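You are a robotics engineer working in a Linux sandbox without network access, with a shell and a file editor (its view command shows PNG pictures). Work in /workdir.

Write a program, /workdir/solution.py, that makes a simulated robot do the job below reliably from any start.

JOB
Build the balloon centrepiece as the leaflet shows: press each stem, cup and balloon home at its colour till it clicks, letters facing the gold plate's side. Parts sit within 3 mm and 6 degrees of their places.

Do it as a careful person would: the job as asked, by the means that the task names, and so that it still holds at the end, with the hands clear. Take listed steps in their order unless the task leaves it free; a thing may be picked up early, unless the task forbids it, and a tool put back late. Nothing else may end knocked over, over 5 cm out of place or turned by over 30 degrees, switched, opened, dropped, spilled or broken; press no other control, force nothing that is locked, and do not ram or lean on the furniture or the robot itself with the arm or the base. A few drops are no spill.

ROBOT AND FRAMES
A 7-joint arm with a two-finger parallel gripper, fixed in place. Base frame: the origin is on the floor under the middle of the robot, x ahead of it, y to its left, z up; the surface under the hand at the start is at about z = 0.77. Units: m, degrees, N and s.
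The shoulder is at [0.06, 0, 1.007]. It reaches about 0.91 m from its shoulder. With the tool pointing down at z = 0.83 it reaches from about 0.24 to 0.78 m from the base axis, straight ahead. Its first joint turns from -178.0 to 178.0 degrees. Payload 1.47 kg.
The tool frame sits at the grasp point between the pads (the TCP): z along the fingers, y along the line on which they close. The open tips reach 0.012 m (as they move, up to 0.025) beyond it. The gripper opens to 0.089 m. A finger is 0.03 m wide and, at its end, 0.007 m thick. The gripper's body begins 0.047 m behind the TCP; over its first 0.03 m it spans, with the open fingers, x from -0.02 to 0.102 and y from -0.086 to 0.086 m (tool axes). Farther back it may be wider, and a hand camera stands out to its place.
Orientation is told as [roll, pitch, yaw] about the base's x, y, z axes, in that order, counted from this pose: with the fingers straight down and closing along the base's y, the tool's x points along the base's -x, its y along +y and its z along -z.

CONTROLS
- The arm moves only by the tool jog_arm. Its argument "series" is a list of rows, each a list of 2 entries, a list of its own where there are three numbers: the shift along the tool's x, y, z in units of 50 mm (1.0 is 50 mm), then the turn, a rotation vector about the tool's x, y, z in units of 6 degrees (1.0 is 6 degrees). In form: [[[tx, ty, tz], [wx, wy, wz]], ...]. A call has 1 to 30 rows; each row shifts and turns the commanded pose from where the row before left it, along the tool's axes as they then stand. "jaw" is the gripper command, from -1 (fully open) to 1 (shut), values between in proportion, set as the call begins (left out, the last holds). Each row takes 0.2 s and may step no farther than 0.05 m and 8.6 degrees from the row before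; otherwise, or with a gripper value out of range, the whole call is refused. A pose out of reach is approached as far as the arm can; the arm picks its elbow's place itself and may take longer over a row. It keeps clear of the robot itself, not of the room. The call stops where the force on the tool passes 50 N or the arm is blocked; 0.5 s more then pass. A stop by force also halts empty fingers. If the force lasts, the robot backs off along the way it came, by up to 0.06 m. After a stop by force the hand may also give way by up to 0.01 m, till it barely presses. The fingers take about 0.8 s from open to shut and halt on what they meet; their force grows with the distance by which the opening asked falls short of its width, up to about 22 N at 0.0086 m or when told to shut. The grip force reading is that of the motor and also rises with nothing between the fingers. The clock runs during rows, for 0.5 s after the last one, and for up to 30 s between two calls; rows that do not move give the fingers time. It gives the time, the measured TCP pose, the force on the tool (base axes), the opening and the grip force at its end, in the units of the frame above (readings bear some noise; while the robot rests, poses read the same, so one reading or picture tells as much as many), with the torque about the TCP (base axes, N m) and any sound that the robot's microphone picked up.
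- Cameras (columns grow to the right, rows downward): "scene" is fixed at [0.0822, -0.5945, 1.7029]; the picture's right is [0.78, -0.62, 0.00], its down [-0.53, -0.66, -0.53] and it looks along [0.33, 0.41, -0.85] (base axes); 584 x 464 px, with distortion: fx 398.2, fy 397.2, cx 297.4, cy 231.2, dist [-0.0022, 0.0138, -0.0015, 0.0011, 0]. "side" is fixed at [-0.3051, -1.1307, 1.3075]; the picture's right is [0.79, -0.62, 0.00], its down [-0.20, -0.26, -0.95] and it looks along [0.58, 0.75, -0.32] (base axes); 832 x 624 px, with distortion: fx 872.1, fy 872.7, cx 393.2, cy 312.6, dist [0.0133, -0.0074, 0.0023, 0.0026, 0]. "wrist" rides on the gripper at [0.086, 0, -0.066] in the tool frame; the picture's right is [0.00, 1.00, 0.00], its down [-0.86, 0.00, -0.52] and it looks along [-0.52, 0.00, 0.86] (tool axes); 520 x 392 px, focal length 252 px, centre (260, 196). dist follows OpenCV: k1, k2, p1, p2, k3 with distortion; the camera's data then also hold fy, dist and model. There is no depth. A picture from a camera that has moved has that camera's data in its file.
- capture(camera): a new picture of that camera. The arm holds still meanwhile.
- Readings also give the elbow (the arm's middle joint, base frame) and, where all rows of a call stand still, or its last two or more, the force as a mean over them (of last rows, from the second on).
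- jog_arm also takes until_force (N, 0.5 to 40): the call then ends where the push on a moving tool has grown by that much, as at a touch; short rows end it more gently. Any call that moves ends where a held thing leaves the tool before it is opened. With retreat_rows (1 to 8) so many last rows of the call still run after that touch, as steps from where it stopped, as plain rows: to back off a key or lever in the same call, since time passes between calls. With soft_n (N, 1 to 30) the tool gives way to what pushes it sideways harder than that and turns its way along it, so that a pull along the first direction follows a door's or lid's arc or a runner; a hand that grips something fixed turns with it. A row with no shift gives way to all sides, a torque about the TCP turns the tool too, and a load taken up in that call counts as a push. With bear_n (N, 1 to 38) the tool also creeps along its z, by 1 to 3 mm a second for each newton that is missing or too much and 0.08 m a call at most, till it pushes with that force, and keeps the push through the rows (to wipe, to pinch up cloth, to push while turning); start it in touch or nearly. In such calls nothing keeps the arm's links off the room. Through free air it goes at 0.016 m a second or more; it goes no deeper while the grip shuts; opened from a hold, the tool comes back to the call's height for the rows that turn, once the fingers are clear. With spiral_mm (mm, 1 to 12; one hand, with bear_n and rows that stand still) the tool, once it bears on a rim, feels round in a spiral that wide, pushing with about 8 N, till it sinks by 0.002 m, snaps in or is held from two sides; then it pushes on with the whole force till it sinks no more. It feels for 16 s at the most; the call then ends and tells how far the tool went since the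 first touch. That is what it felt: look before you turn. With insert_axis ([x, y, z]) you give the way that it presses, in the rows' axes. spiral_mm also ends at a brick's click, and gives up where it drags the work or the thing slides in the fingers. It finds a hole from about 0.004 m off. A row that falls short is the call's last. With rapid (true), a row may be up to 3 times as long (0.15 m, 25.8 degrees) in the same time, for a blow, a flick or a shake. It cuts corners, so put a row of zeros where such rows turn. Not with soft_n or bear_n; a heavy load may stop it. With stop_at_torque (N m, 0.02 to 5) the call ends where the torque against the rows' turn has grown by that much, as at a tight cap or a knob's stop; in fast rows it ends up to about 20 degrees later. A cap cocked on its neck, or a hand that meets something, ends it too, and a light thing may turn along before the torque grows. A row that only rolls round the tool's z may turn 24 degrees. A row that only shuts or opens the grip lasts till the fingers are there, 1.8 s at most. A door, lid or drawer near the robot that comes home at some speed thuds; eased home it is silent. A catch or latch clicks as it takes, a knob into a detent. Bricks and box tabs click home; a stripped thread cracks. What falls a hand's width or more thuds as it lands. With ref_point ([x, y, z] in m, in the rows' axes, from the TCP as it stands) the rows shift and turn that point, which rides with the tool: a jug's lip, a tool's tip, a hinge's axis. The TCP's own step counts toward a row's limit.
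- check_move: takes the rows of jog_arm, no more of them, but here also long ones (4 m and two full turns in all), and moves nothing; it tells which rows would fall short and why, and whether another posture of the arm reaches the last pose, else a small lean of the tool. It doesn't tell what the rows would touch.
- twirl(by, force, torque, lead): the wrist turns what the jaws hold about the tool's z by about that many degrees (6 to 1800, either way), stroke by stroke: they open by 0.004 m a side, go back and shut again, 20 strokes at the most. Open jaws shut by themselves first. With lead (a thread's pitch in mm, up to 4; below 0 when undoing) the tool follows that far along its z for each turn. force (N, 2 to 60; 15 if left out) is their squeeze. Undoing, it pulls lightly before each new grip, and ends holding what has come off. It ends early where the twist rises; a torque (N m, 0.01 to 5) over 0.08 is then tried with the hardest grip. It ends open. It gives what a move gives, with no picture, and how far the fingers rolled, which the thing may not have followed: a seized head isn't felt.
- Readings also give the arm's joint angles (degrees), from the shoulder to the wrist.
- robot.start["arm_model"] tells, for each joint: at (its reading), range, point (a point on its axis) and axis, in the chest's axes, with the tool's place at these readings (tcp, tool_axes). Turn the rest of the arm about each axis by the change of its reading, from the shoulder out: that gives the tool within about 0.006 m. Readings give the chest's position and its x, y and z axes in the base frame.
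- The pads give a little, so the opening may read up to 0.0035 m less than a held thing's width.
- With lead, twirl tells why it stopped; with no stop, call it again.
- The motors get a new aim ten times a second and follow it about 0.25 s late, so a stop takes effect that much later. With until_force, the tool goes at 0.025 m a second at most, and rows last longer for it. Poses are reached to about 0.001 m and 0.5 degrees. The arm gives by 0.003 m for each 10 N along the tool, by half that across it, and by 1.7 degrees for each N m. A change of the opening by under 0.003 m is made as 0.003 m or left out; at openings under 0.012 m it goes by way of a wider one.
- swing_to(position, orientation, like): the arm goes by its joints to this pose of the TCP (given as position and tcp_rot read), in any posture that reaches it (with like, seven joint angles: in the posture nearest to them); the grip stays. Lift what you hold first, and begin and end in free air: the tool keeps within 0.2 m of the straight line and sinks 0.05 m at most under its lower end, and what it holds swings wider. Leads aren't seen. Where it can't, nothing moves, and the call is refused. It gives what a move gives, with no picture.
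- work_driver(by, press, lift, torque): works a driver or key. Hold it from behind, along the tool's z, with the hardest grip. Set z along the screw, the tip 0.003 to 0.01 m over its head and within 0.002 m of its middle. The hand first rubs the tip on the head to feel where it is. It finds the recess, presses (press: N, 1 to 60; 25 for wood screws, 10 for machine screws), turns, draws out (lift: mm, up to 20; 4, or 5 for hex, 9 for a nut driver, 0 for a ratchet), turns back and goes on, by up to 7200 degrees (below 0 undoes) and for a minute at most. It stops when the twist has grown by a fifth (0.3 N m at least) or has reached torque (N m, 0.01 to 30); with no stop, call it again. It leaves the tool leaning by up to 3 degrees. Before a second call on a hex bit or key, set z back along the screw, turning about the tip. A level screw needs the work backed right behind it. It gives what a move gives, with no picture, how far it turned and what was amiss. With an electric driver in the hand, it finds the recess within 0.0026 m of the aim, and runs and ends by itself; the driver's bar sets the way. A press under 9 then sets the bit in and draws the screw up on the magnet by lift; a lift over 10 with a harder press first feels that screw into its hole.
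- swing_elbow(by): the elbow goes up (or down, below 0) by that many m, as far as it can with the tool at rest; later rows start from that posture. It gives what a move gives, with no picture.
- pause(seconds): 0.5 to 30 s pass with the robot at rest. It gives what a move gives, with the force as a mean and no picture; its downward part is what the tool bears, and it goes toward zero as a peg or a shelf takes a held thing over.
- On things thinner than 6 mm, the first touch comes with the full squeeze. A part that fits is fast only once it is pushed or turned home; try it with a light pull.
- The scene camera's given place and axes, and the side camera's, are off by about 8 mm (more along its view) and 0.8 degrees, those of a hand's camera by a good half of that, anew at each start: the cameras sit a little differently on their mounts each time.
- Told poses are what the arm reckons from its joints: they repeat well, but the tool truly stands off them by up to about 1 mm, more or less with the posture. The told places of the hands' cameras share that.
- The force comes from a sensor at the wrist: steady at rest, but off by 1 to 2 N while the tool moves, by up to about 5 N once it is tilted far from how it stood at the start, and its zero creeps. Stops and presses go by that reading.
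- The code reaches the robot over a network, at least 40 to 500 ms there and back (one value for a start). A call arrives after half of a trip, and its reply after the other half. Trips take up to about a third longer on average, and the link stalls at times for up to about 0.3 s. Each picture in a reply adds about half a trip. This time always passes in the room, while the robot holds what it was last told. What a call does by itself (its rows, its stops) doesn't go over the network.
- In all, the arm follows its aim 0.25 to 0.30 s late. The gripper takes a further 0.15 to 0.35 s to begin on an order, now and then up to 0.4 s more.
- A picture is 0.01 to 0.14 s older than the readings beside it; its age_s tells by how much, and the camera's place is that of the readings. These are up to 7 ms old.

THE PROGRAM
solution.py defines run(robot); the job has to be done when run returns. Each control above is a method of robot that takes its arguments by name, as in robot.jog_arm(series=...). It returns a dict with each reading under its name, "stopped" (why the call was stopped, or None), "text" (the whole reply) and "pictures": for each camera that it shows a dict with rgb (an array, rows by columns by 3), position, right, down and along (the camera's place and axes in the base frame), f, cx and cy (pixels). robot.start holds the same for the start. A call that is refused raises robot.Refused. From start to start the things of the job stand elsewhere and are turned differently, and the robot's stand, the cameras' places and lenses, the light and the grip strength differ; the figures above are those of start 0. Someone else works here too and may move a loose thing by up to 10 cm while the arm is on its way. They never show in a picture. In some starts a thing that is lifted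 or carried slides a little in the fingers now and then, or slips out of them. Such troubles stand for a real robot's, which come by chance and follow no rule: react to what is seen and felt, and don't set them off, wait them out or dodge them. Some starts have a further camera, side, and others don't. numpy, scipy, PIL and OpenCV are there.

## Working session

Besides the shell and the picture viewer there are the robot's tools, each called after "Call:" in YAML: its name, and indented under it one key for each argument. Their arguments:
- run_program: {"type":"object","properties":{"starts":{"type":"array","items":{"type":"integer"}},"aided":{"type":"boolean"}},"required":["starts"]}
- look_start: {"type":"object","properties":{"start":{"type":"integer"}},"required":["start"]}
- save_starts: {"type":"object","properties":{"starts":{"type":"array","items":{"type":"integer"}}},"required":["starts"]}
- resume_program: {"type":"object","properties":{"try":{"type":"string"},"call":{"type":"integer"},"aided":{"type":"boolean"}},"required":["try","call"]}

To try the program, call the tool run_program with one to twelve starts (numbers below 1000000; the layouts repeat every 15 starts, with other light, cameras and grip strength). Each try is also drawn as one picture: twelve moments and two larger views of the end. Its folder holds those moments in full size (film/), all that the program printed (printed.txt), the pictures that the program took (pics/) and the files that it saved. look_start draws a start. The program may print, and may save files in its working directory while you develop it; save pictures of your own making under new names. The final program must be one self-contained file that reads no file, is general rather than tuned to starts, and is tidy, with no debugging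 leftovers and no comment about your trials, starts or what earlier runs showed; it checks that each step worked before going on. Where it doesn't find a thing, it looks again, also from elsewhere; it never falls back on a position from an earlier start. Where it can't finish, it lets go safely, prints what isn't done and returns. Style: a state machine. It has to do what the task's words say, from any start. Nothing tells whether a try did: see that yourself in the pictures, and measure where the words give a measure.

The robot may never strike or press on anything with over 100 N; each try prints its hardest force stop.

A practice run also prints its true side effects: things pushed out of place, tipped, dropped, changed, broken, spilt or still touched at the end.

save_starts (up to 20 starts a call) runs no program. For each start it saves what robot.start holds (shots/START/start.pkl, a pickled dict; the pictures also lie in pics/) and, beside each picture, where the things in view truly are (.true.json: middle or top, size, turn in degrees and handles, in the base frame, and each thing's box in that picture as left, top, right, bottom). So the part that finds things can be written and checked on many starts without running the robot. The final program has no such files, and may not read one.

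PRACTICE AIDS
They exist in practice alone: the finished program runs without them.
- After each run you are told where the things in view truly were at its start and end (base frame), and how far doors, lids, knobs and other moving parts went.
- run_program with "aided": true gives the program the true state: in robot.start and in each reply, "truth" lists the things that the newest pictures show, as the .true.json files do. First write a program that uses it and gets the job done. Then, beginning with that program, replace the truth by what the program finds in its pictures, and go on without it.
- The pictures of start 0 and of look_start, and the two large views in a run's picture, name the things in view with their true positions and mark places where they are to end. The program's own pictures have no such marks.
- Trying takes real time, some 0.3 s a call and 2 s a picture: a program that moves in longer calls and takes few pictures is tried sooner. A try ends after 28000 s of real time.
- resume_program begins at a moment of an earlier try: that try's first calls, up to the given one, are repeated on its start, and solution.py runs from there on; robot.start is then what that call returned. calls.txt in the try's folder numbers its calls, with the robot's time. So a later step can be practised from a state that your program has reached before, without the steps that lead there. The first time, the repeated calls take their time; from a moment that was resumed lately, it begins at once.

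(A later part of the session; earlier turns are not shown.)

```bash
cd /workdir; cat src/10_base.py src/20_parts.py src/22_part.py
```

```text
"""Builds the balloon centrepiece: five stems, five cups and five balloons, each pressed home at its colour.

Everything is found with the wrist camera by fitting the parts' outlines to its pictures.  Grasps and
paths are chosen against a model of the arm and of the things on the table, and a state machine takes
each part through picking, seating, pressing and checking.  Lengths are in metres, angles in radians,
and poses are 4 x 4 matrices.
"""
import copy
import dataclasses
import enum
import functools
import heapq
import itertools

import cv2
import numpy as np
from numpy.linalg import norm
from scipy import ndimage
from scipy.spatial.distance import cdist
from scipy.spatial.transform import Rotation

# ---------------------------------------------------------------------------------------------------
# Geometry
# ---------------------------------------------------------------------------------------------------

MM, DEG = 0.001, np.pi / 180
EX, EY, UP = np.eye(3)


def unit(v):
    v = np.asarray(v, float)
    return v / np.maximum(norm(v, axis=-1, keepdims=True), 1e-12)


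def pose(rotation=np.eye(3), place=(0, 0, 0)):
    rotation, place = np.asarray(rotation, float), np.asarray(place, float)
    T = np.zeros(np.broadcast_shapes(rotation.shape[:-2], place.shape[:-1]) + (4, 4))
    T[..., :3, :3], T[..., :3, 3], T[..., 3, 3] = rotation, place, 1
    return T


def shift(place):
    return pose(place=place)


def turn(axis, angle=1.0):
    vector = np.asarray(axis, float) * np.asarray(angle, float)[..., None]
    return pose(Rotation.from_rotvec(vector.reshape(-1, 3)).as_matrix().reshape(vector.shape + (3,)))


def aimed(z, y, place=(0, 0, 0)):
    """The pose whose z axis is z and whose y axis lies as near to y as it can."""
    z = unit(z)
    x = unit(np.cross(y, z))
    return pose(np.stack(np.broadcast_arrays(x, np.cross(z, x), z), -1), place)


def inverse(T):
    back = np.swapaxes(T[..., :3, :3], -1, -2)
    return pose(back, -(back @ T[..., :3, 3:])[..., 0])


def moved(T, points):
    return points @ np.swapaxes(T[..., :3, :3], -1, -2) + T[..., None, :3, 3]


def rotvec(T):
    return Rotation.from_matrix(T[..., :3, :3]).as_rotvec()


def nudged(T, step):
    """T after a shift and a turn (six numbers) in its own axes."""
    return T @ shift(step[:3]) @ turn(step[3:])


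def offset(T, other):
    """The step that nudges T to the other pose."""
    between = inverse(T) @ other
    return np.r_[between[:3, 3], rotvec(between)]


def angle_between(a, b):
    return np.arccos(np.clip(np.sum(unit(a) * unit(b), -1), -1, 1))


def circle(count):
    angles = np.arange(count) * 2 * np.pi / count
    return np.c_[np.cos(angles), np.sin(angles), np.zeros(count)]


def directions(count):
    """Unit vectors spread evenly over the sphere."""
    z = 1 - (2 * np.arange(count) + 1) / count
    angles = np.arange(count) * np.pi * (3 - np.sqrt(5))
    return np.c_[np.sqrt(1 - z * z) * np.cos(angles), np.sqrt(1 - z * z) * np.sin(angles), z]


def grid(*axes):
    return np.stack(np.meshgrid(*axes, indexing="ij"), -1).reshape(-1, len(axes))


def spread(place, angle):
    """The covariance of a pose with these standard deviations."""
    return np.diag(np.r_[np.ones(3) * place, np.ones(3) * angle] ** 2)


# ---------------------------------------------------------------------------------------------------
# The kit.  A part's z axis runs from its foot to its top, and its origin is the middle of a stem, of a
# cup's rim or of a balloon's body.  A balloon is thin along its y axis.  The weight's origin is the
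# middle of its top, and its x axis runs from the pink hole to the blue one.
# ---------------------------------------------------------------------------------------------------

PINK, ORANGE, TEAL, PURPLE, BLUE, WHITE, DARK, OTHER = range(8)
COLOURS = ("pink", "orange", "teal", "purple", "blue")
WEIGHT_SIZE = np.array([0.36, 0.072, 0.034])
HOLE_PITCH, DISC_RADIUS = 0.078, 0.0137
STEM_LENGTHS = (0.055, 0.100, 0.145, 0.100, 0.055)
LENS = np.array([0.0421, 0.018, 0.0421])
STROKE = 6.6 * MM
BOWL = [(-15, -20), (-15, 19.5), (1, 19.5), (9, 17), (12, 9), (9, 1.2), (1, -1.5), (-15, -1.5)]
LETTERS = ([BOWL],
           [[(-14.3, -19.7), (0, 20), (14.3, -19.7)], [(-9.8, -7.3), (9.8, -7.3)]],
           [BOWL, [(-2, -1.5), (14, -19.7)]],
           [[(-16, 19.5), (16, 19.5)], [(0, 19.5), (0, -20)]],
           [[(-14.3, 19.3), (0, -0.5), (14.3, 19.3)], [(0, -0.5), (0, -20)]])


def rings(*profile):
    """The corners of a convex turned piece, from (height, radius) pairs in millimetres."""
    return np.vstack([circle(32) * radius * 1.003 + UP * height for height, radius in profile]) * MM


def on_faces(flat):
    """Points of a drawing as they lie on a balloon's two faces."""
    bulge = LENS[1] * np.sqrt(1 - np.sum(flat ** 2, 1) / LENS[0] ** 2) + 0.2 * MM
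    front = np.c_[flat[:, 0], -bulge, flat[:, 1]]
    return np.vstack([front, front * [-1, -1, 1]])


def letter_edges(lines):
    """Points on the edges of a letter's strokes, a step along each edge, and a step out of the stroke."""
    strokes = [np.array(ends) * MM for line in lines for ends in zip(line, line[1:])]
    found = []
    for index, (a, b) in enumerate(strokes):
        left = unit(b - a)[::-1] * [-1, 1] * STROKE / 2
        corners = [a + left, b + left, b - left, a - left, a + left]
        for start, end in zip(corners, corners[1:]):
            count, along = int(norm(end - start) / (2.1 * MM)), unit(end - start)
            points = start + np.outer(np.arange(count) + 0.5, end - start) / count
            beyond = points + along[::-1] * [-1, 1] * 1.5 * MM
            keep = np.ones(count, bool)
            for c, d in strokes[:index] + strokes[index + 1:]:
                nearest = c + np.outer(np.clip((beyond - c) @ (d - c) / norm(d - c) ** 2, 0, 1), d - c)
                keep &= norm(beyond - nearest, axis=1) > STROKE / 2 + 0.8 * MM
            found.append(np.c_[points, points + along * 0.3 * MM, beyond][keep])
    found = np.vstack(found)
    return on_faces(found[:, :2]), on_faces(found[:, 2:4]), on_faces(found[:, 4:])


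class Shape:
    """Convex pieces with their colours; a balloon also has a lens of some colour, with a letter on it."""

    def __init__(self, pieces, lens=None, letter=None):
        self.pieces, self.lens, self.letter = pieces, lens, letter


def stem_shape(colour):
    top = STEM_LENGTHS[colour] / 2 / MM
    return Shape([(rings((-top, 2.7), (1.5 - top, 3.6), (15 - top, 3.6)), colour),
                  (rings((15 - top, 7.4), (19.5 - top, 7.4)), colour),
                  (rings((19.5 - top, 5), (top - 1.5, 5), (top, 4)), colour)])


def cup_shape(colour):
    return Shape([(rings((-36.1, 8.65), (-11, 8.85)), colour),
                  (rings((-11, 8.85), (-1.1, 14.1), (0, 14.1)), colour)])


def balloon_shape(colour):
    return Shape([(rings((-66, 2.7), (-64.5, 3.7), (-46, 3.7)), WHITE),
                  (rings((-46, 3.9), (-41, 4.6)), colour)], colour, letter_edges(LETTERS[colour]))


def hole(colour):
    return EX * (colour - 2) * HOLE_PITCH


DISCS = Shape([(rings((0, DISC_RADIUS / MM)) + hole(colour), colour) for colour in range(5)])


class Kind(enum.Enum):
    STEM, CUP, BALLOON = range(3)


class Part:
    """A stem, cup or balloon: its shape, its place on the weight, and where it is believed to be."""

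    def __init__(self, kind, colour):
        self.kind, self.colour = kind, colour
        self.name = f"{COLOURS[colour]} {kind.name.lower()}"
        self.pose = self.covariance = self.last_place = None
        self.mounted = self.sure = False
        self.failures = self.parkings = self.searches = self.clicks = 0
        length = STEM_LENGTHS[colour]
        stem_top = length - 0.015
        if kind is Kind.STEM:
            self.shape, self.foot, self.top = stem_shape(colour), -length / 2, length / 2
            self.depth, height = 0.015, stem_top - length / 2
            heights = np.linspace(self.foot + 0.004, self.top - 0.005, int(length / 0.005))
            radii = np.interp(heights - self.foot, [0.012, 0.016, 0.019, 0.023], [0.0037, 0.0075, 0.0075, 0.005])
            self.balls = np.c_[np.outer(heights, UP), radii]
        elif kind is Kind.CUP:
            self.shape, self.foot, self.top = cup_shape(colour), -0.036, 0.0
            self.depth, height = 0.012, stem_top + 0.024
            self.balls = np.vstack([np.c_[np.outer([-0.0275, -0.022, -0.0165, -0.011], UP), np.full(4, 0.009)],
                                    np.c_[circle(12) * 0.0105 - UP * 0.003, np.full(12, 0.0037)]])
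        else:
            self.shape, self.foot, self.top = balloon_shape(colour), -0.066, LENS[2]
            self.depth, height = 0.020, stem_top + 0.024 + 0.046
            rounds = [np.c_[circle(count)[:, [0, 2, 1]] * ring, np.full(count, radius)] for count, ring, radius in
                      ((1, 0, 0.018), (7, 0.014, 0.017), (14, 0.026, 0.0133), (24, 0.034, 0.0084))]
            self.balls = np.vstack(rounds + [np.c_[np.outer([-0.046, -0.054, -0.062], UP), np.full(3, 0.004)]])
        self.corners = np.vstack([corners for corners, _ in self.shape.pieces]
                                 + ([directions(120) * LENS] if kind is Kind.BALLOON else []))
        self.middle = UP * (self.foot / 2 if kind is Kind.CUP else 0)
        self.home = shift(hole(colour) + UP * height)

    def forget(self):
        self.last_place, self.pose, self.searches = self.pose[:3, 3], None, 0

    def balls_at(self, T):
        """Balls (x, y, z, radius) that fill the part."""
        centres = moved(T, self.balls[:, :3])
        return np.concatenate([centres, np.broadcast_to(self.balls[:, 3:], centres.shape[:-1] + (1,))], -1)

    def distance(self, points, T):
        balls = self.balls_at(T)
        return np.min(norm(points[:, None] - balls[:, :3], axis=-1) - balls[:, 3], axis=1)

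    def flipped(self, T):
        return T @ shift(self.middle) @ turn(EX, np.pi) @ shift(-self.middle)
```

```bash
cd /workdir; cat src/30_vision.py src/40_find.py
```

```text
# ---------------------------------------------------------------------------------------------------
# Pictures and outline fitting
# ---------------------------------------------------------------------------------------------------

class Camera:
    """What all wrist pictures share: how the camera truly sits on its mount, and its white balance."""

    def __init__(self):
        self.mount, self.gains = np.eye(4), np.ones(3, np.float32)
        self.room = None


class View:
    def __init__(self, picture, camera, fingers=()):
        self.camera, self.raw, self.fingers = camera, picture["rgb"], fingers
        self.told = aimed(picture["along"], picture["down"], picture["position"])
        self.focal, self.centre = picture["f"], np.array([picture["cx"], picture["cy"]])
        self.size = self.raw.shape[1::-1]
        self.classify()

    def classify(self):
        """Gives each pixel its likeliest label, and a bit for each colour that it might show."""
        self.rgb = self.raw.astype(np.float32) / 255 * self.camera.gains
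        hue, saturation, value = cv2.split(cv2.cvtColor(cv2.GaussianBlur(self.rgb, (0, 0), 0.6), cv2.COLOR_RGB2HSV))
        chroma = saturation * value
        # Wood and orange differ by hue alone, at a hue that rises with brightness.
        self.warmth = (hue + 60) % 360 - 60 - (saturation - 0.7) * 8 - np.interp(
            value, [0.12, 0.25, 0.37, 0.52, 0.65, 0.75, 0.9], [8, 15, 20.5, 23, 24.8, 26, 27.2]).astype(np.float32)
        self.saturation = saturation

        def band(low, high, least):
            return ((hue - low) % 360 < high - low) & (saturation > least) & (chroma > 0.035)

        orange = (self.warmth < 0) | ((value > 0.78) & (saturation > 0.73) & (hue < 33))
        likely = {WHITE: (saturation < 0.2) & (value > 0.3),
                  DARK: (value <= 0.3) & (chroma < 0.075),
                  PINK: band(325, 366, 0.2) & (value > 0.25),
                  ORANGE: orange & (band(10, 40, 0.42) & (value > 0.3) | band(2, 40, 0.85) & (value > 0.15)),
                  TEAL: band(135, 196, 0.3), PURPLE: band(252, 312, 0.35), BLUE: band(200, 238, 0.35)}
        possible = {WHITE: (saturation < 0.3) & (value > 0.25), PINK: band(315, 376, 0.15) & (value > 0.15),
                    ORANGE: orange & band(0, 40, 0.3), TEAL: band(65, 198, 0.15), PURPLE: band(248, 355, 0.2),
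                    BLUE: band(198, 275, 0.14)}
        self.label, self.maybe = np.full(hue.shape, OTHER, np.uint8), np.zeros(hue.shape, np.uint8)
        for label, mask in likely.items():
            self.label[mask] = label
        for label, mask in possible.items():
            self.maybe[mask] |= 1 << label
        for corners in self.fingers:
            self.blank_out(corners)

    def covered_by(self, *things):
        """The pixels that some convex things cover, each given by its corners."""
        mask, into = np.zeros_like(self.label), inverse(self.pose)
        for corners in things:
            local = moved(into, corners)
            local = local[local[:, 2] > 0.02]
            if len(local) > 2:
                cv2.fillConvexPoly(mask, cv2.convexHull(np.rint(self.pixels(local)).astype(np.int32)), 1)
        return mask

    def blank_out(self, corners, colour=None):
        """Marks as unknown what a convex thing covers (of one colour only, if given)."""
        mask = cv2.dilate(self.covered_by(corners), np.ones((5, 5))) > 0
        mask &= True if colour is None else self.label == colour
        self.label, self.maybe = np.where(mask, np.uint8(DARK), self.label), self.maybe * ~mask

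    def without(self, parts):
        """A copy of this view in which these parts, given with their poses, are unknown."""
        view = copy.copy(self)
        for part, T in parts:
            view.blank_out(moved(T, part.corners))
        return view

    @property
    def pose(self):
        return self.told @ self.camera.mount

    def pixels(self, local):
        return local[..., :2] / np.maximum(local[..., 2:], 0.01) * self.focal + self.centre

    def project(self, points):
        return self.pixels(moved(inverse(self.pose), points))

    def inside(self, pixels, border=0):
        return np.all((pixels >= border) & (pixels <= np.array(self.size) - 1 - border), -1)

    def labels_at(self, pixels):
        at = np.clip(np.rint(pixels).astype(int), 0, np.array(self.size) - 1)
        return np.where(self.inside(pixels), self.label[at[..., 1], at[..., 0]], DARK)

    def level(self, picture, corner, step, shape, border=0):
        """A picture of this view laid onto a level grid (rows along x) that begins at the given corner."""
        T = inverse(self.pose)
        lens = np.array([[self.focal, 0, self.centre[0]], [0, self.focal, self.centre[1]], [0, 0, 1]])
        warp = lens @ np.c_[T[:3, 1] * step, T[:3, 0] * step, moved(T, corner[None])[0]]
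        flags = cv2.WARP_INVERSE_MAP | (cv2.INTER_NEAREST if picture.dtype == np.uint8 else cv2.INTER_LINEAR)
        laid = cv2.warpPerspective(picture, warp, (int(shape[1]), int(shape[0])), flags=flags, borderValue=border)
        depths = warp[2, 2] + np.add.outer(warp[2, 1] * np.arange(shape[0]), warp[2, 0] * np.arange(shape[1]))
        laid[depths < 0.03] = border
        return laid

    def on_level(self, pixels, height):
        """Where the rays through these pixels meet a level plane."""
        T = self.pose
        rays = np.c_[(pixels - self.centre) / self.focal, np.ones(len(pixels))] @ T[:3, :3].T
        return T[:3, 3] + rays * ((height - T[2, 3]) / rays[:, 2:])


def facing(points, eye):
    """How squarely the eye looks at these points of a balloon's faces (a cosine)."""
    return np.sum(unit(points / LENS ** 2) * unit(eye - points), -1)


def outline(shape, to_view, view):
    """Points on the shape's visible outline, their outward picture normals, their colours, and which are on white."""
    pieces = list(shape.pieces)
    eye = inverse(to_view)[:3, 3]
    if shape.lens is not None:
        far = eye / LENS
        rim = circle(64) @ aimed(far, [0.3, 0.5, 0.8])[:3, :3].T * np.sqrt(max(1 - 1 / (far @ far), 0))
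        pieces.append(((rim + far / (far @ far)) * LENS, shape.lens))
    hulls = []
    for corners, colour in pieces:
        local = moved(to_view, corners)
        pixels = view.pixels(local)
        if local[:, 2].min() < 0.02 or not view.inside(pixels).any():
            continue
        order = cv2.convexHull(pixels.astype(np.float32), returnPoints=False)[:, 0]
        if len(order) < 3:
            continue
        after = np.roll(order, -1)
        sides = pixels[after] - pixels[order]
        lengths = np.maximum(norm(sides, axis=1), 1e-6)
        normals = sides[:, ::-1] * [1, -1] / lengths[:, None]
        ends = np.cumsum(lengths)
        step = max(1.5, ends[-1] / 110)
        along = np.arange(step / 2, ends[-1], step)
        side = np.searchsorted(ends, along)
        part = 1 - (ends[side] - along) / lengths[side]
        near, far = local[order[side], 2], local[after[side], 2]
        part = (part * near / (part * near + (1 - part) * far))[:, None]
        points = corners[order[side]] * (1 - part) + corners[after[side]] * part
        hulls.append((points, normals[side], colour, normals, np.sum(normals * pixels[order], 1)))
    found = [(np.zeros((0, 3)), np.zeros((0, 2)), np.zeros(0, int), np.zeros(0, bool))]
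    for hull in hulls:
        points, normals, colour = hull[:3]
        pixels = view.pixels(moved(to_view, points))
        keep = view.inside(pixels, 3)
        for other in hulls:
            if other is not hull:
                keep &= np.max(pixels @ other[3].T - other[4], 1) > 0.7
        found.append((points[keep], normals[keep], np.full(keep.sum(), colour), np.full(keep.sum(), colour == WHITE)))
    if shape.letter is not None:
        points, ahead, _ = shape.letter
        pixels = view.pixels(moved(to_view, points))
        normals = unit(view.pixels(moved(to_view, ahead)) - pixels)[:, ::-1] * [-1, 1]
        keep = view.inside(pixels, 3) & (facing(points, eye) > 0.4)
        found.append((points[keep], normals[keep], np.full(keep.sum(), shape.lens), np.full(keep.sum(), True)))
    return [np.concatenate(column) for column in zip(*found)]


def find_edges(view, pixels, normals, colours, reach):
    """How far along each normal the colour ends (NaN where it does not), and where other things hide it."""
    steps = np.arange(-np.ceil(reach) - 2, np.ceil(reach) + 2.1, 0.5)
    line = (pixels[:, None] + steps[:, None] * normals[:, None]).astype(np.float32)
    rgb = cv2.remap(view.rgb, line, None, cv2.INTER_CUBIC, borderMode=cv2.BORDER_REPLICATE)
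    label = cv2.remap(view.label, line, None, cv2.INTER_NEAREST, borderValue=DARK)
    slope = norm(rgb[:, 2:] - rgb[:, :-2], axis=2)
    before, peak, after = slope[:, 2:-4], slope[:, 3:-3], slope[:, 4:-2]
    own = (cv2.remap(view.maybe, line, None, cv2.INTER_NEAREST) >> colours[:, None] & 1).astype(bool)
    ends = (own[:, :-8] | own[:, 1:-7] | own[:, 2:-6]) & (label[:, 8:] != colours[:, None]) & (label[:, 8:] != DARK)
    steps = steps[4:-4]
    merit = np.sqrt(peak) * ends * (peak >= before) * (peak >= after) / (1 + (steps / reach) ** 2 * 3)
    at = np.arange(len(pixels)), merit.argmax(1)
    fine = 0.25 * (after[at] - before[at]) / np.maximum(2 * peak[at] - before[at] - after[at], 1e-6)
    bleed = np.where(colours == WHITE, -0.1, 0.18)
    middle = label.shape[1] // 2
    inner, outer = label[:, middle - 4], label[:, middle + 4]
    covered = (inner < WHITE) & (inner != colours) & (colours != WHITE) & ~own[:, middle - 4]
    return np.where(merit[at] > 0.1, steps[at[1]] + fine + bleed, np.nan), covered | (outer == DARK)


def equations(shape, T, views, reach):
    """Normal equations for steps of the shape's pose and of the camera's mount.

    Also counts the outline points that are in the frame, in sight, and on a matching edge, and of
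    the last two kinds the white ones.
    """
    sums = [np.zeros((12, 12)), np.zeros(12), np.zeros(5)]
    for view in views:
        for total, term in zip(sums, view_equations(shape, T, view, reach)):
            total += term
    return sums


def view_equations(shape, T, view, reach):
    to_view = inverse(view.pose) @ T
    points, normals, colours, white = outline(shape, to_view, view)
    in_frame = len(points)
    if view.camera.room and in_frame:
        shown = ~view.camera.room.screens.hide(view.pose[:3, 3], moved(T, points))
        points, normals, colours, white = points[shown], normals[shown], colours[shown], white[shown]
    if len(points) < 6:
        return 0, 0, [in_frame, 0, 0, 0, 0]
    local = moved(to_view, points)
    scale = view.focal / np.median(local[:, 2])
    blur = max(1, 0.7 * MM * scale)
    reach = np.clip(reach * scale, 2 * blur, 40)
    gaps, hidden = find_edges(view, view.pixels(local), normals, colours, reach)
    weights = np.nan_to_num(np.maximum(1 - (gaps / (reach + 0.5)) ** 2, 0) ** 2 / (1 + (3 * gaps / reach) ** 2))
    gaps = np.nan_to_num(gaps, nan=99)
    matched = np.exp(-(gaps / (1.4 * blur)) ** 2)
    pull = np.c_[normals, -np.sum(normals * local[:, :2], 1) / local[:, 2]] * view.focal / local[:, 2:]
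    own = pull @ to_view[:3, :3]
    # The last three columns take up what all edges of one picture share: a bias and a small shift.
    rows = np.c_[own, np.cross(points, own), -pull, -np.cross(local, pull), np.ones(len(pull)), normals]
    weighted = rows.T * weights / (0.7 * blur) ** 2
    H, g = weighted @ rows, weighted @ gaps
    shared = H[:12, 12:] @ np.linalg.inv(H[12:, 12:] + np.diag(1 / (np.array([0.25, 0.3, 0.3]) * blur) ** 2))
    in_sight = (matched > 0.3) | ~hidden
    counts = np.array([in_frame, in_sight.sum(), matched.sum(), in_sight[white].sum(), matched[white].sum()])
    return H[:12, :12] - shared @ H[12:, :12], g[:12] - shared @ g[12:], counts


def fit(shape, guess, covariance, views, reach, rounds=(1, 1, 0.7, 0.5, 0.35, 0.25, 0.15, 0, 0), shown=0.45):
    """The pose that suits both the guess and the views: (pose, covariance, matched share of the outline).

    Hidden stretches of the outline do not count against the share, so long as a part of it is shown.
    """
    T, prior = guess, np.linalg.inv(covariance)
    for reach in reach * np.array(rounds):
        H, g, counts = equations(shape, T, views, reach)
        H = H[:6, :6] + prior
        T = nudged(T, np.linalg.solve(H, g[:6] + prior @ offset(T, guess)))
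    share = counts[2] / max(counts[1], counts[0] * shown, 20)
    if shape.letter is not None and len(views) > 1:
        share = min(share, 0.2 + counts[4] / max(counts[3], 40))
    return T, np.linalg.inv(H), share


def calibrate(camera, bodies, views, reach):
    """Fits the camera's mount together with the poses of bodies, given as (shape, guess, covariance)."""
    poses = [guess for _, guess, _ in bodies]
    mount_prior = np.linalg.inv(spread(10 * MM, 1 * DEG))
    for reach in reach * np.array([1, 1, 0.7, 0.5, 0.3, 0.15, 0, 0]):
        H_mount, g_mount, links = mount_prior.copy(), mount_prior @ offset(camera.mount, np.eye(4)), []
        for (shape, guess, covariance), T in zip(bodies, poses):
            H, g, _ = equations(shape, T, views, reach)
            prior = np.linalg.inv(covariance)
            link = np.linalg.solve(H[:6, :6] + prior, np.c_[H[:6, 6:], g[:6] + prior @ offset(T, guess)])
            H_mount += H[6:, 6:] - H[6:, :6] @ link[:, :6]
            g_mount += g[6:] - H[6:, :6] @ link[:, 6]
            links.append(link)
        step = np.linalg.solve(H_mount, g_mount)
        camera.mount = nudged(camera.mount, step)
        poses = [nudged(T, link[:, 6] - link[:, :6] @ step) for T, link in zip(poses, links)]
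    return poses


# ---------------------------------------------------------------------------------------------------
# Finding the weight and the loose parts
# ---------------------------------------------------------------------------------------------------

def nearest_views(views, point, count):
    """The views that show a point from closest by."""
    pixels = [view.project(point[None]) for view in views]
    seeing = [view for view, at in zip(views, pixels) if view.inside(at, 12)[0]
              and np.any(view.labels_at(at + circle(4)[:, :2] * 6) != DARK)
              and (point - view.pose[:3, 3]) @ view.pose[:3, 2] > 0.03]
    return sorted(seeing, key=lambda view: norm(view.pose[:3, 3] - point))[:count]


def spot_weight(views, top):
    """A rough pose of the weight, from coloured spots on white that stand in the discs' row; or None."""
    low, step, size = np.array([0.1, -0.8, top]), 3 * MM, (300, 530)
    radii = norm(grid(*[np.arange(-10, 11)] * 2), axis=1).reshape(21, 21) * step
    disc, ring = (np.float32(mask / mask.sum()) for mask in (radii < 0.012, (radii > 0.019) & (radii < 0.03)))
    spots = np.zeros((5, *size), np.float32)
    for view in views:
        label = view.level(view.label, low, step, size, DARK)
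        white = cv2.filter2D(np.float32(label == WHITE), -1, ring)
        spots = np.maximum(spots, [cv2.filter2D(np.float32(label == colour), -1, disc) * white for colour in range(5)])
    spots = [cv2.blur(cv2.dilate(spot, np.ones((3, 3))), (3, 3)) for spot in spots]
    best = (1.6, None)
    for T in turn(UP, np.arange(180) * 2 * DEG):
        cells = np.rint(moved(T, np.array([hole(colour) for colour in range(5)]))[:, :2] / step).astype(int)
        score = sum(np.roll(spot, -cell, (0, 1)) for spot, cell in zip(spots, cells))
        if score.max() > best[0]:
            best = (score.max(), shift(low + np.r_[np.unravel_index(score.argmax(), size), 0] * step) @ T)
    return best[1]


def balance_white(camera, weight, views):
    """Sets the white balance by the weight's top, which is a slightly warm white."""
    points = moved(weight, grid(np.linspace(-0.17, 0.17, 30), [-0.026, 0.026], [0]))
    seen = []
    for view in views:
        pixels = view.project(points)
        at = pixels[view.labels_at(pixels) == WHITE].astype(int)
        seen.append(view.raw[at[:, 1], at[:, 0]])
    seen = np.vstack(seen)
    if len(seen) > 40:
        white = np.median(seen, 0)
        camera.gains = (np.array([1.04, 1.01, 0.95]) * white.mean() / white).astype(np.float32)
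        for view in views:
            view.classify()


def unexplained(view, room, known):
    """A view's labels without the discs, the leaflet's print and the parts whose poses are known."""
    view = view.without(known)
    view.blank_out(room.print_corners())
    for corners, colour in DISCS.pieces:
        view.blank_out(moved(room.weight, corners), colour)
    return view.label


def colour_shares(views, labels, low, size, step):
    """For each colour and each cell of a grid, the share of the views that show that colour there."""
    hits, blank = np.zeros((5, *size), np.uint8), np.zeros(size, np.uint8)
    for view, label in zip(views, labels):
        laid = np.stack([view.level(label, low + UP * k * step, step, size, DARK) for k in range(size[2])], -1)
        blank += (laid == OTHER) * np.uint8(2) + (laid == WHITE)
        for colour in range(5):
            hits[colour] += laid == colour
    return [(seen > 1) * seen / (seen + blank * np.float32(0.5) + np.float32(0.5)) for seen in hits]


def clumps(part, share, low, step, room):
    """Groups of places where the part's middle may be."""
    cells = np.argwhere(share > 0.45)
    cells = cells[room.is_free(low + cells * step)]
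    places = low + cells * step
    filled = ndimage.uniform_filter(share, {Kind.BALLOON: 9, Kind.CUP: 4, Kind.STEM: 2}[part.kind])[tuple(cells.T)]
    radius = 0.024 if part.kind is Kind.CUP else part.top * 1.1
    for _ in range(6):
        if filled.max(initial=0) < 0.33:
            return
        near = norm(places - places[filled.argmax()], axis=1) < radius
        group = places[near & (filled > 0.6 * filled.max())]
        yield group[np.random.default_rng(0).permutation(len(group))[:200]]
        filled = np.where(near, 0, filled)


def rough_poses(part, places, views, count):
    """The few distinct poses, with the middle at one of these places, whose extent best fits the colour."""
    axes = np.vstack([UP, directions(120), circle(60 if part.kind is Kind.STEM else 24)])
    frames = aimed(axes, [0.3, 0.5, 0.8])
    if part.kind is Kind.BALLOON:
        frames = frames[axes[:, 2] >= 0] @ turn(EX, np.pi / 2)
        corners, margin = directions(200) * LENS, 4 * MM
    else:
        corners, margin = part.corners[::2] - part.middle, 2.5 * MM
    spine = moved(frames, np.outer(np.linspace(-0.8, 0.8, 5) * corners[:, 2].max(), UP))
    corners, centre = moved(frames, corners), places.mean(0)
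    weights = np.r_[np.full(12, 1 / 12), np.full(12, -1 / 12), np.full(5, 0.15)].astype(np.float32)
    scores = np.zeros((len(places), len(frames)))
    for view in views:
        outward = circle(12) @ aimed(centre - view.pose[:3, 3], [0.3, 0.5, 0.8])[:3, :3].T
        extremes = np.take_along_axis(corners, (corners @ outward.T).argmax(1)[..., None], 1)
        probes = np.concatenate([extremes - outward * margin, extremes + outward * margin, spine], 1)
        around = view.project(centre + probes.reshape(-1, 3)) - view.project(centre[None])
        pixels = view.project(places).astype(np.float32)[:, None] + around.astype(np.float32)
        own = np.where(view.label == part.colour, 1, 0.3 * ((view.label < WHITE) | (view.label == DARK)))
        seen = cv2.remap(cv2.blur(own.astype(np.float32), (3, 3)), pixels, None, cv2.INTER_LINEAR, borderValue=0.3)
        scores += seen.reshape(scores.shape + (-1,)) @ weights / (len(views) + 0.5)
    column = 1 if part.kind is Kind.BALLOON else 2
    chosen = []
    while len(chosen) < count and scores.max() > 0.3:
        place, frame = np.unravel_index(scores.argmax(), scores.shape)
        chosen.append((scores.max(), shift(places[place]) @ frames[frame] @ shift(-part.middle), views))
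        alike = frames[:, :3, column] @ frames[frame, :3, column]
        alike = alike if part.kind is Kind.CUP else np.abs(alike)
        scores[np.ix_(norm(places - places[place], axis=1) < 0.012, alike > 0.85)] = 0
    return chosen


def turned_by_letter(shape, T, views):
    """A balloon's pose, turned in its own plane till its letter and peg lie where the views show white."""
    edges, _, beyond = shape.letter
    peg = np.outer([-0.050, -0.054, -0.058, -0.062], UP)
    poses = T @ turn(EY, np.arange(90) * 4 * DEG)
    scores = np.zeros(len(poses))
    for view in views:
        def white(points):
            return view.labels_at(view.project(moved(poses, points))) == WHITE

        eyes = moved(inverse(poses), view.pose[None, :3, 3])
        weights = np.maximum(facing(edges, eyes) - 0.2, 0)
        scores += np.sum(weights * (1.0 * white(edges * 2.5 - beyond * 1.5) - white(beyond * 1.5 - edges * 0.5)), 1)
        scores += np.sum(white(peg) & ~white(peg + EX * 0.008) & ~white(peg - EX * 0.008), 1) * 1.5
    return poses[scores.argmax()]


def fit_from_rough(part, T, views):
    """Fits a part from a rough pose, also the other way up: (pose, covariance, matched share)."""
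    loose, quick = spread(8 * MM, 0.5), (1, 1, 0.6, 0.3, 0)
    if part.kind is Kind.BALLOON:
        T = fit(Shape([], part.colour), T, loose, views, 10 * MM, quick)[0]
        standing = abs(T[2, 1]) < 0.25 and T[2, 3] > views[0].camera.room.table + 0.064
        T = aimed(UP, T[:3, 1], T[:3, 3]) if standing else turned_by_letter(part.shape, T, views)
        return fit(part.shape, T, loose, views, 4 * MM)
    first = fit(part.shape, T, loose, views, 7 * MM)
    second = fit(part.shape, part.flipped(first[0]), loose, views, 6 * MM)
    return max(first, second, key=lambda result: result[2])


def resting(part, T, covariance, views, room):
    """Refits a part that is known roughly, as standing straight if it nearly is: (pose, covariance, share)."""
    if T[2, 2] > np.cos(12 * DEG):
        T = aimed(UP, T[:3, 1], T[:3, 3])
        free = np.diag([1, 1, 1, 0, 0, 1])
        covariance = free @ covariance @ free + spread(0, 0.5 * DEG)
    T, covariance, share = fit(part.shape, T, covariance, views, 4 * MM, (1, 1, 0.6, 0.3, 0, 0))
    return room.settled(part, T), covariance, share


def best_overlap(part, poses, view, background):
    """The pose whose outline best takes in the part's colour, which is the first unless another is clearly better."""
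    view = copy.copy(view)
    for corners in background:
        view.blank_out(corners, part.colour)
    against = (view.label != DARK) & (view.maybe >> part.colour & 1 == 0)
    evidence = np.float32((view.label == part.colour) - 0.7 * against)
    pieces = [corners[::2] for corners, colour in part.shape.pieces if colour != WHITE]
    pieces += [directions(150) * LENS] if part.kind is Kind.BALLOON else []
    masks = (view.covered_by(*(moved(T, corners) for corners in pieces)) > 0 for T in poses)
    scores, weights = np.transpose([(evidence[mask].sum(), np.abs(evidence[mask]).sum()) for mask in masks])
    scores[0] += 0.13 * weights[0] + 40
    return poses[scores.argmax()]


def find_parts(parts, known, views, low, high, room):
    """Looks for parts in a box over the table, large ones first; gives the fit of each one that is found."""
    step, found = 4 * MM, {}
    size = np.ceil((high - low) / step).astype(int)
    for kind in sorted({part.kind for part in parts}, key=lambda kind: -kind.value):
        poses = [(part, part.pose) for part in known] + [(part, result[0]) for part, result in found.items()]
        shares = colour_shares(views, [unexplained(view, room, poses) for view in views], low, size, step)
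        for part in (part for part in parts if part.kind is kind):
            guesses = []
            for places in clumps(part, shares[part.colour], low, step, room):
                near = nearest_views(views, places.mean(0), 6)
                guesses += rough_poses(part, places, near, 4) if len(near) > 1 else []
            best = (None, None, 0.55)
            for rank, (_, T, near) in enumerate(sorted(guesses, key=lambda guess: -guess[0])[:7]):
                result = fit_from_rough(part, T, near)
                if result[2] > best[2] and room.can_hold(part, result[0]):
                    best = found[part] = result
                if best[2] > 0.86 - 0.04 * rank:
                    break
            if part in found:
                near = nearest_views(views, best[0][:3, 3], 6)
                found[part] = resting(part, best[0], spread(3 * MM, 10 * DEG), near, room)
    return found
```

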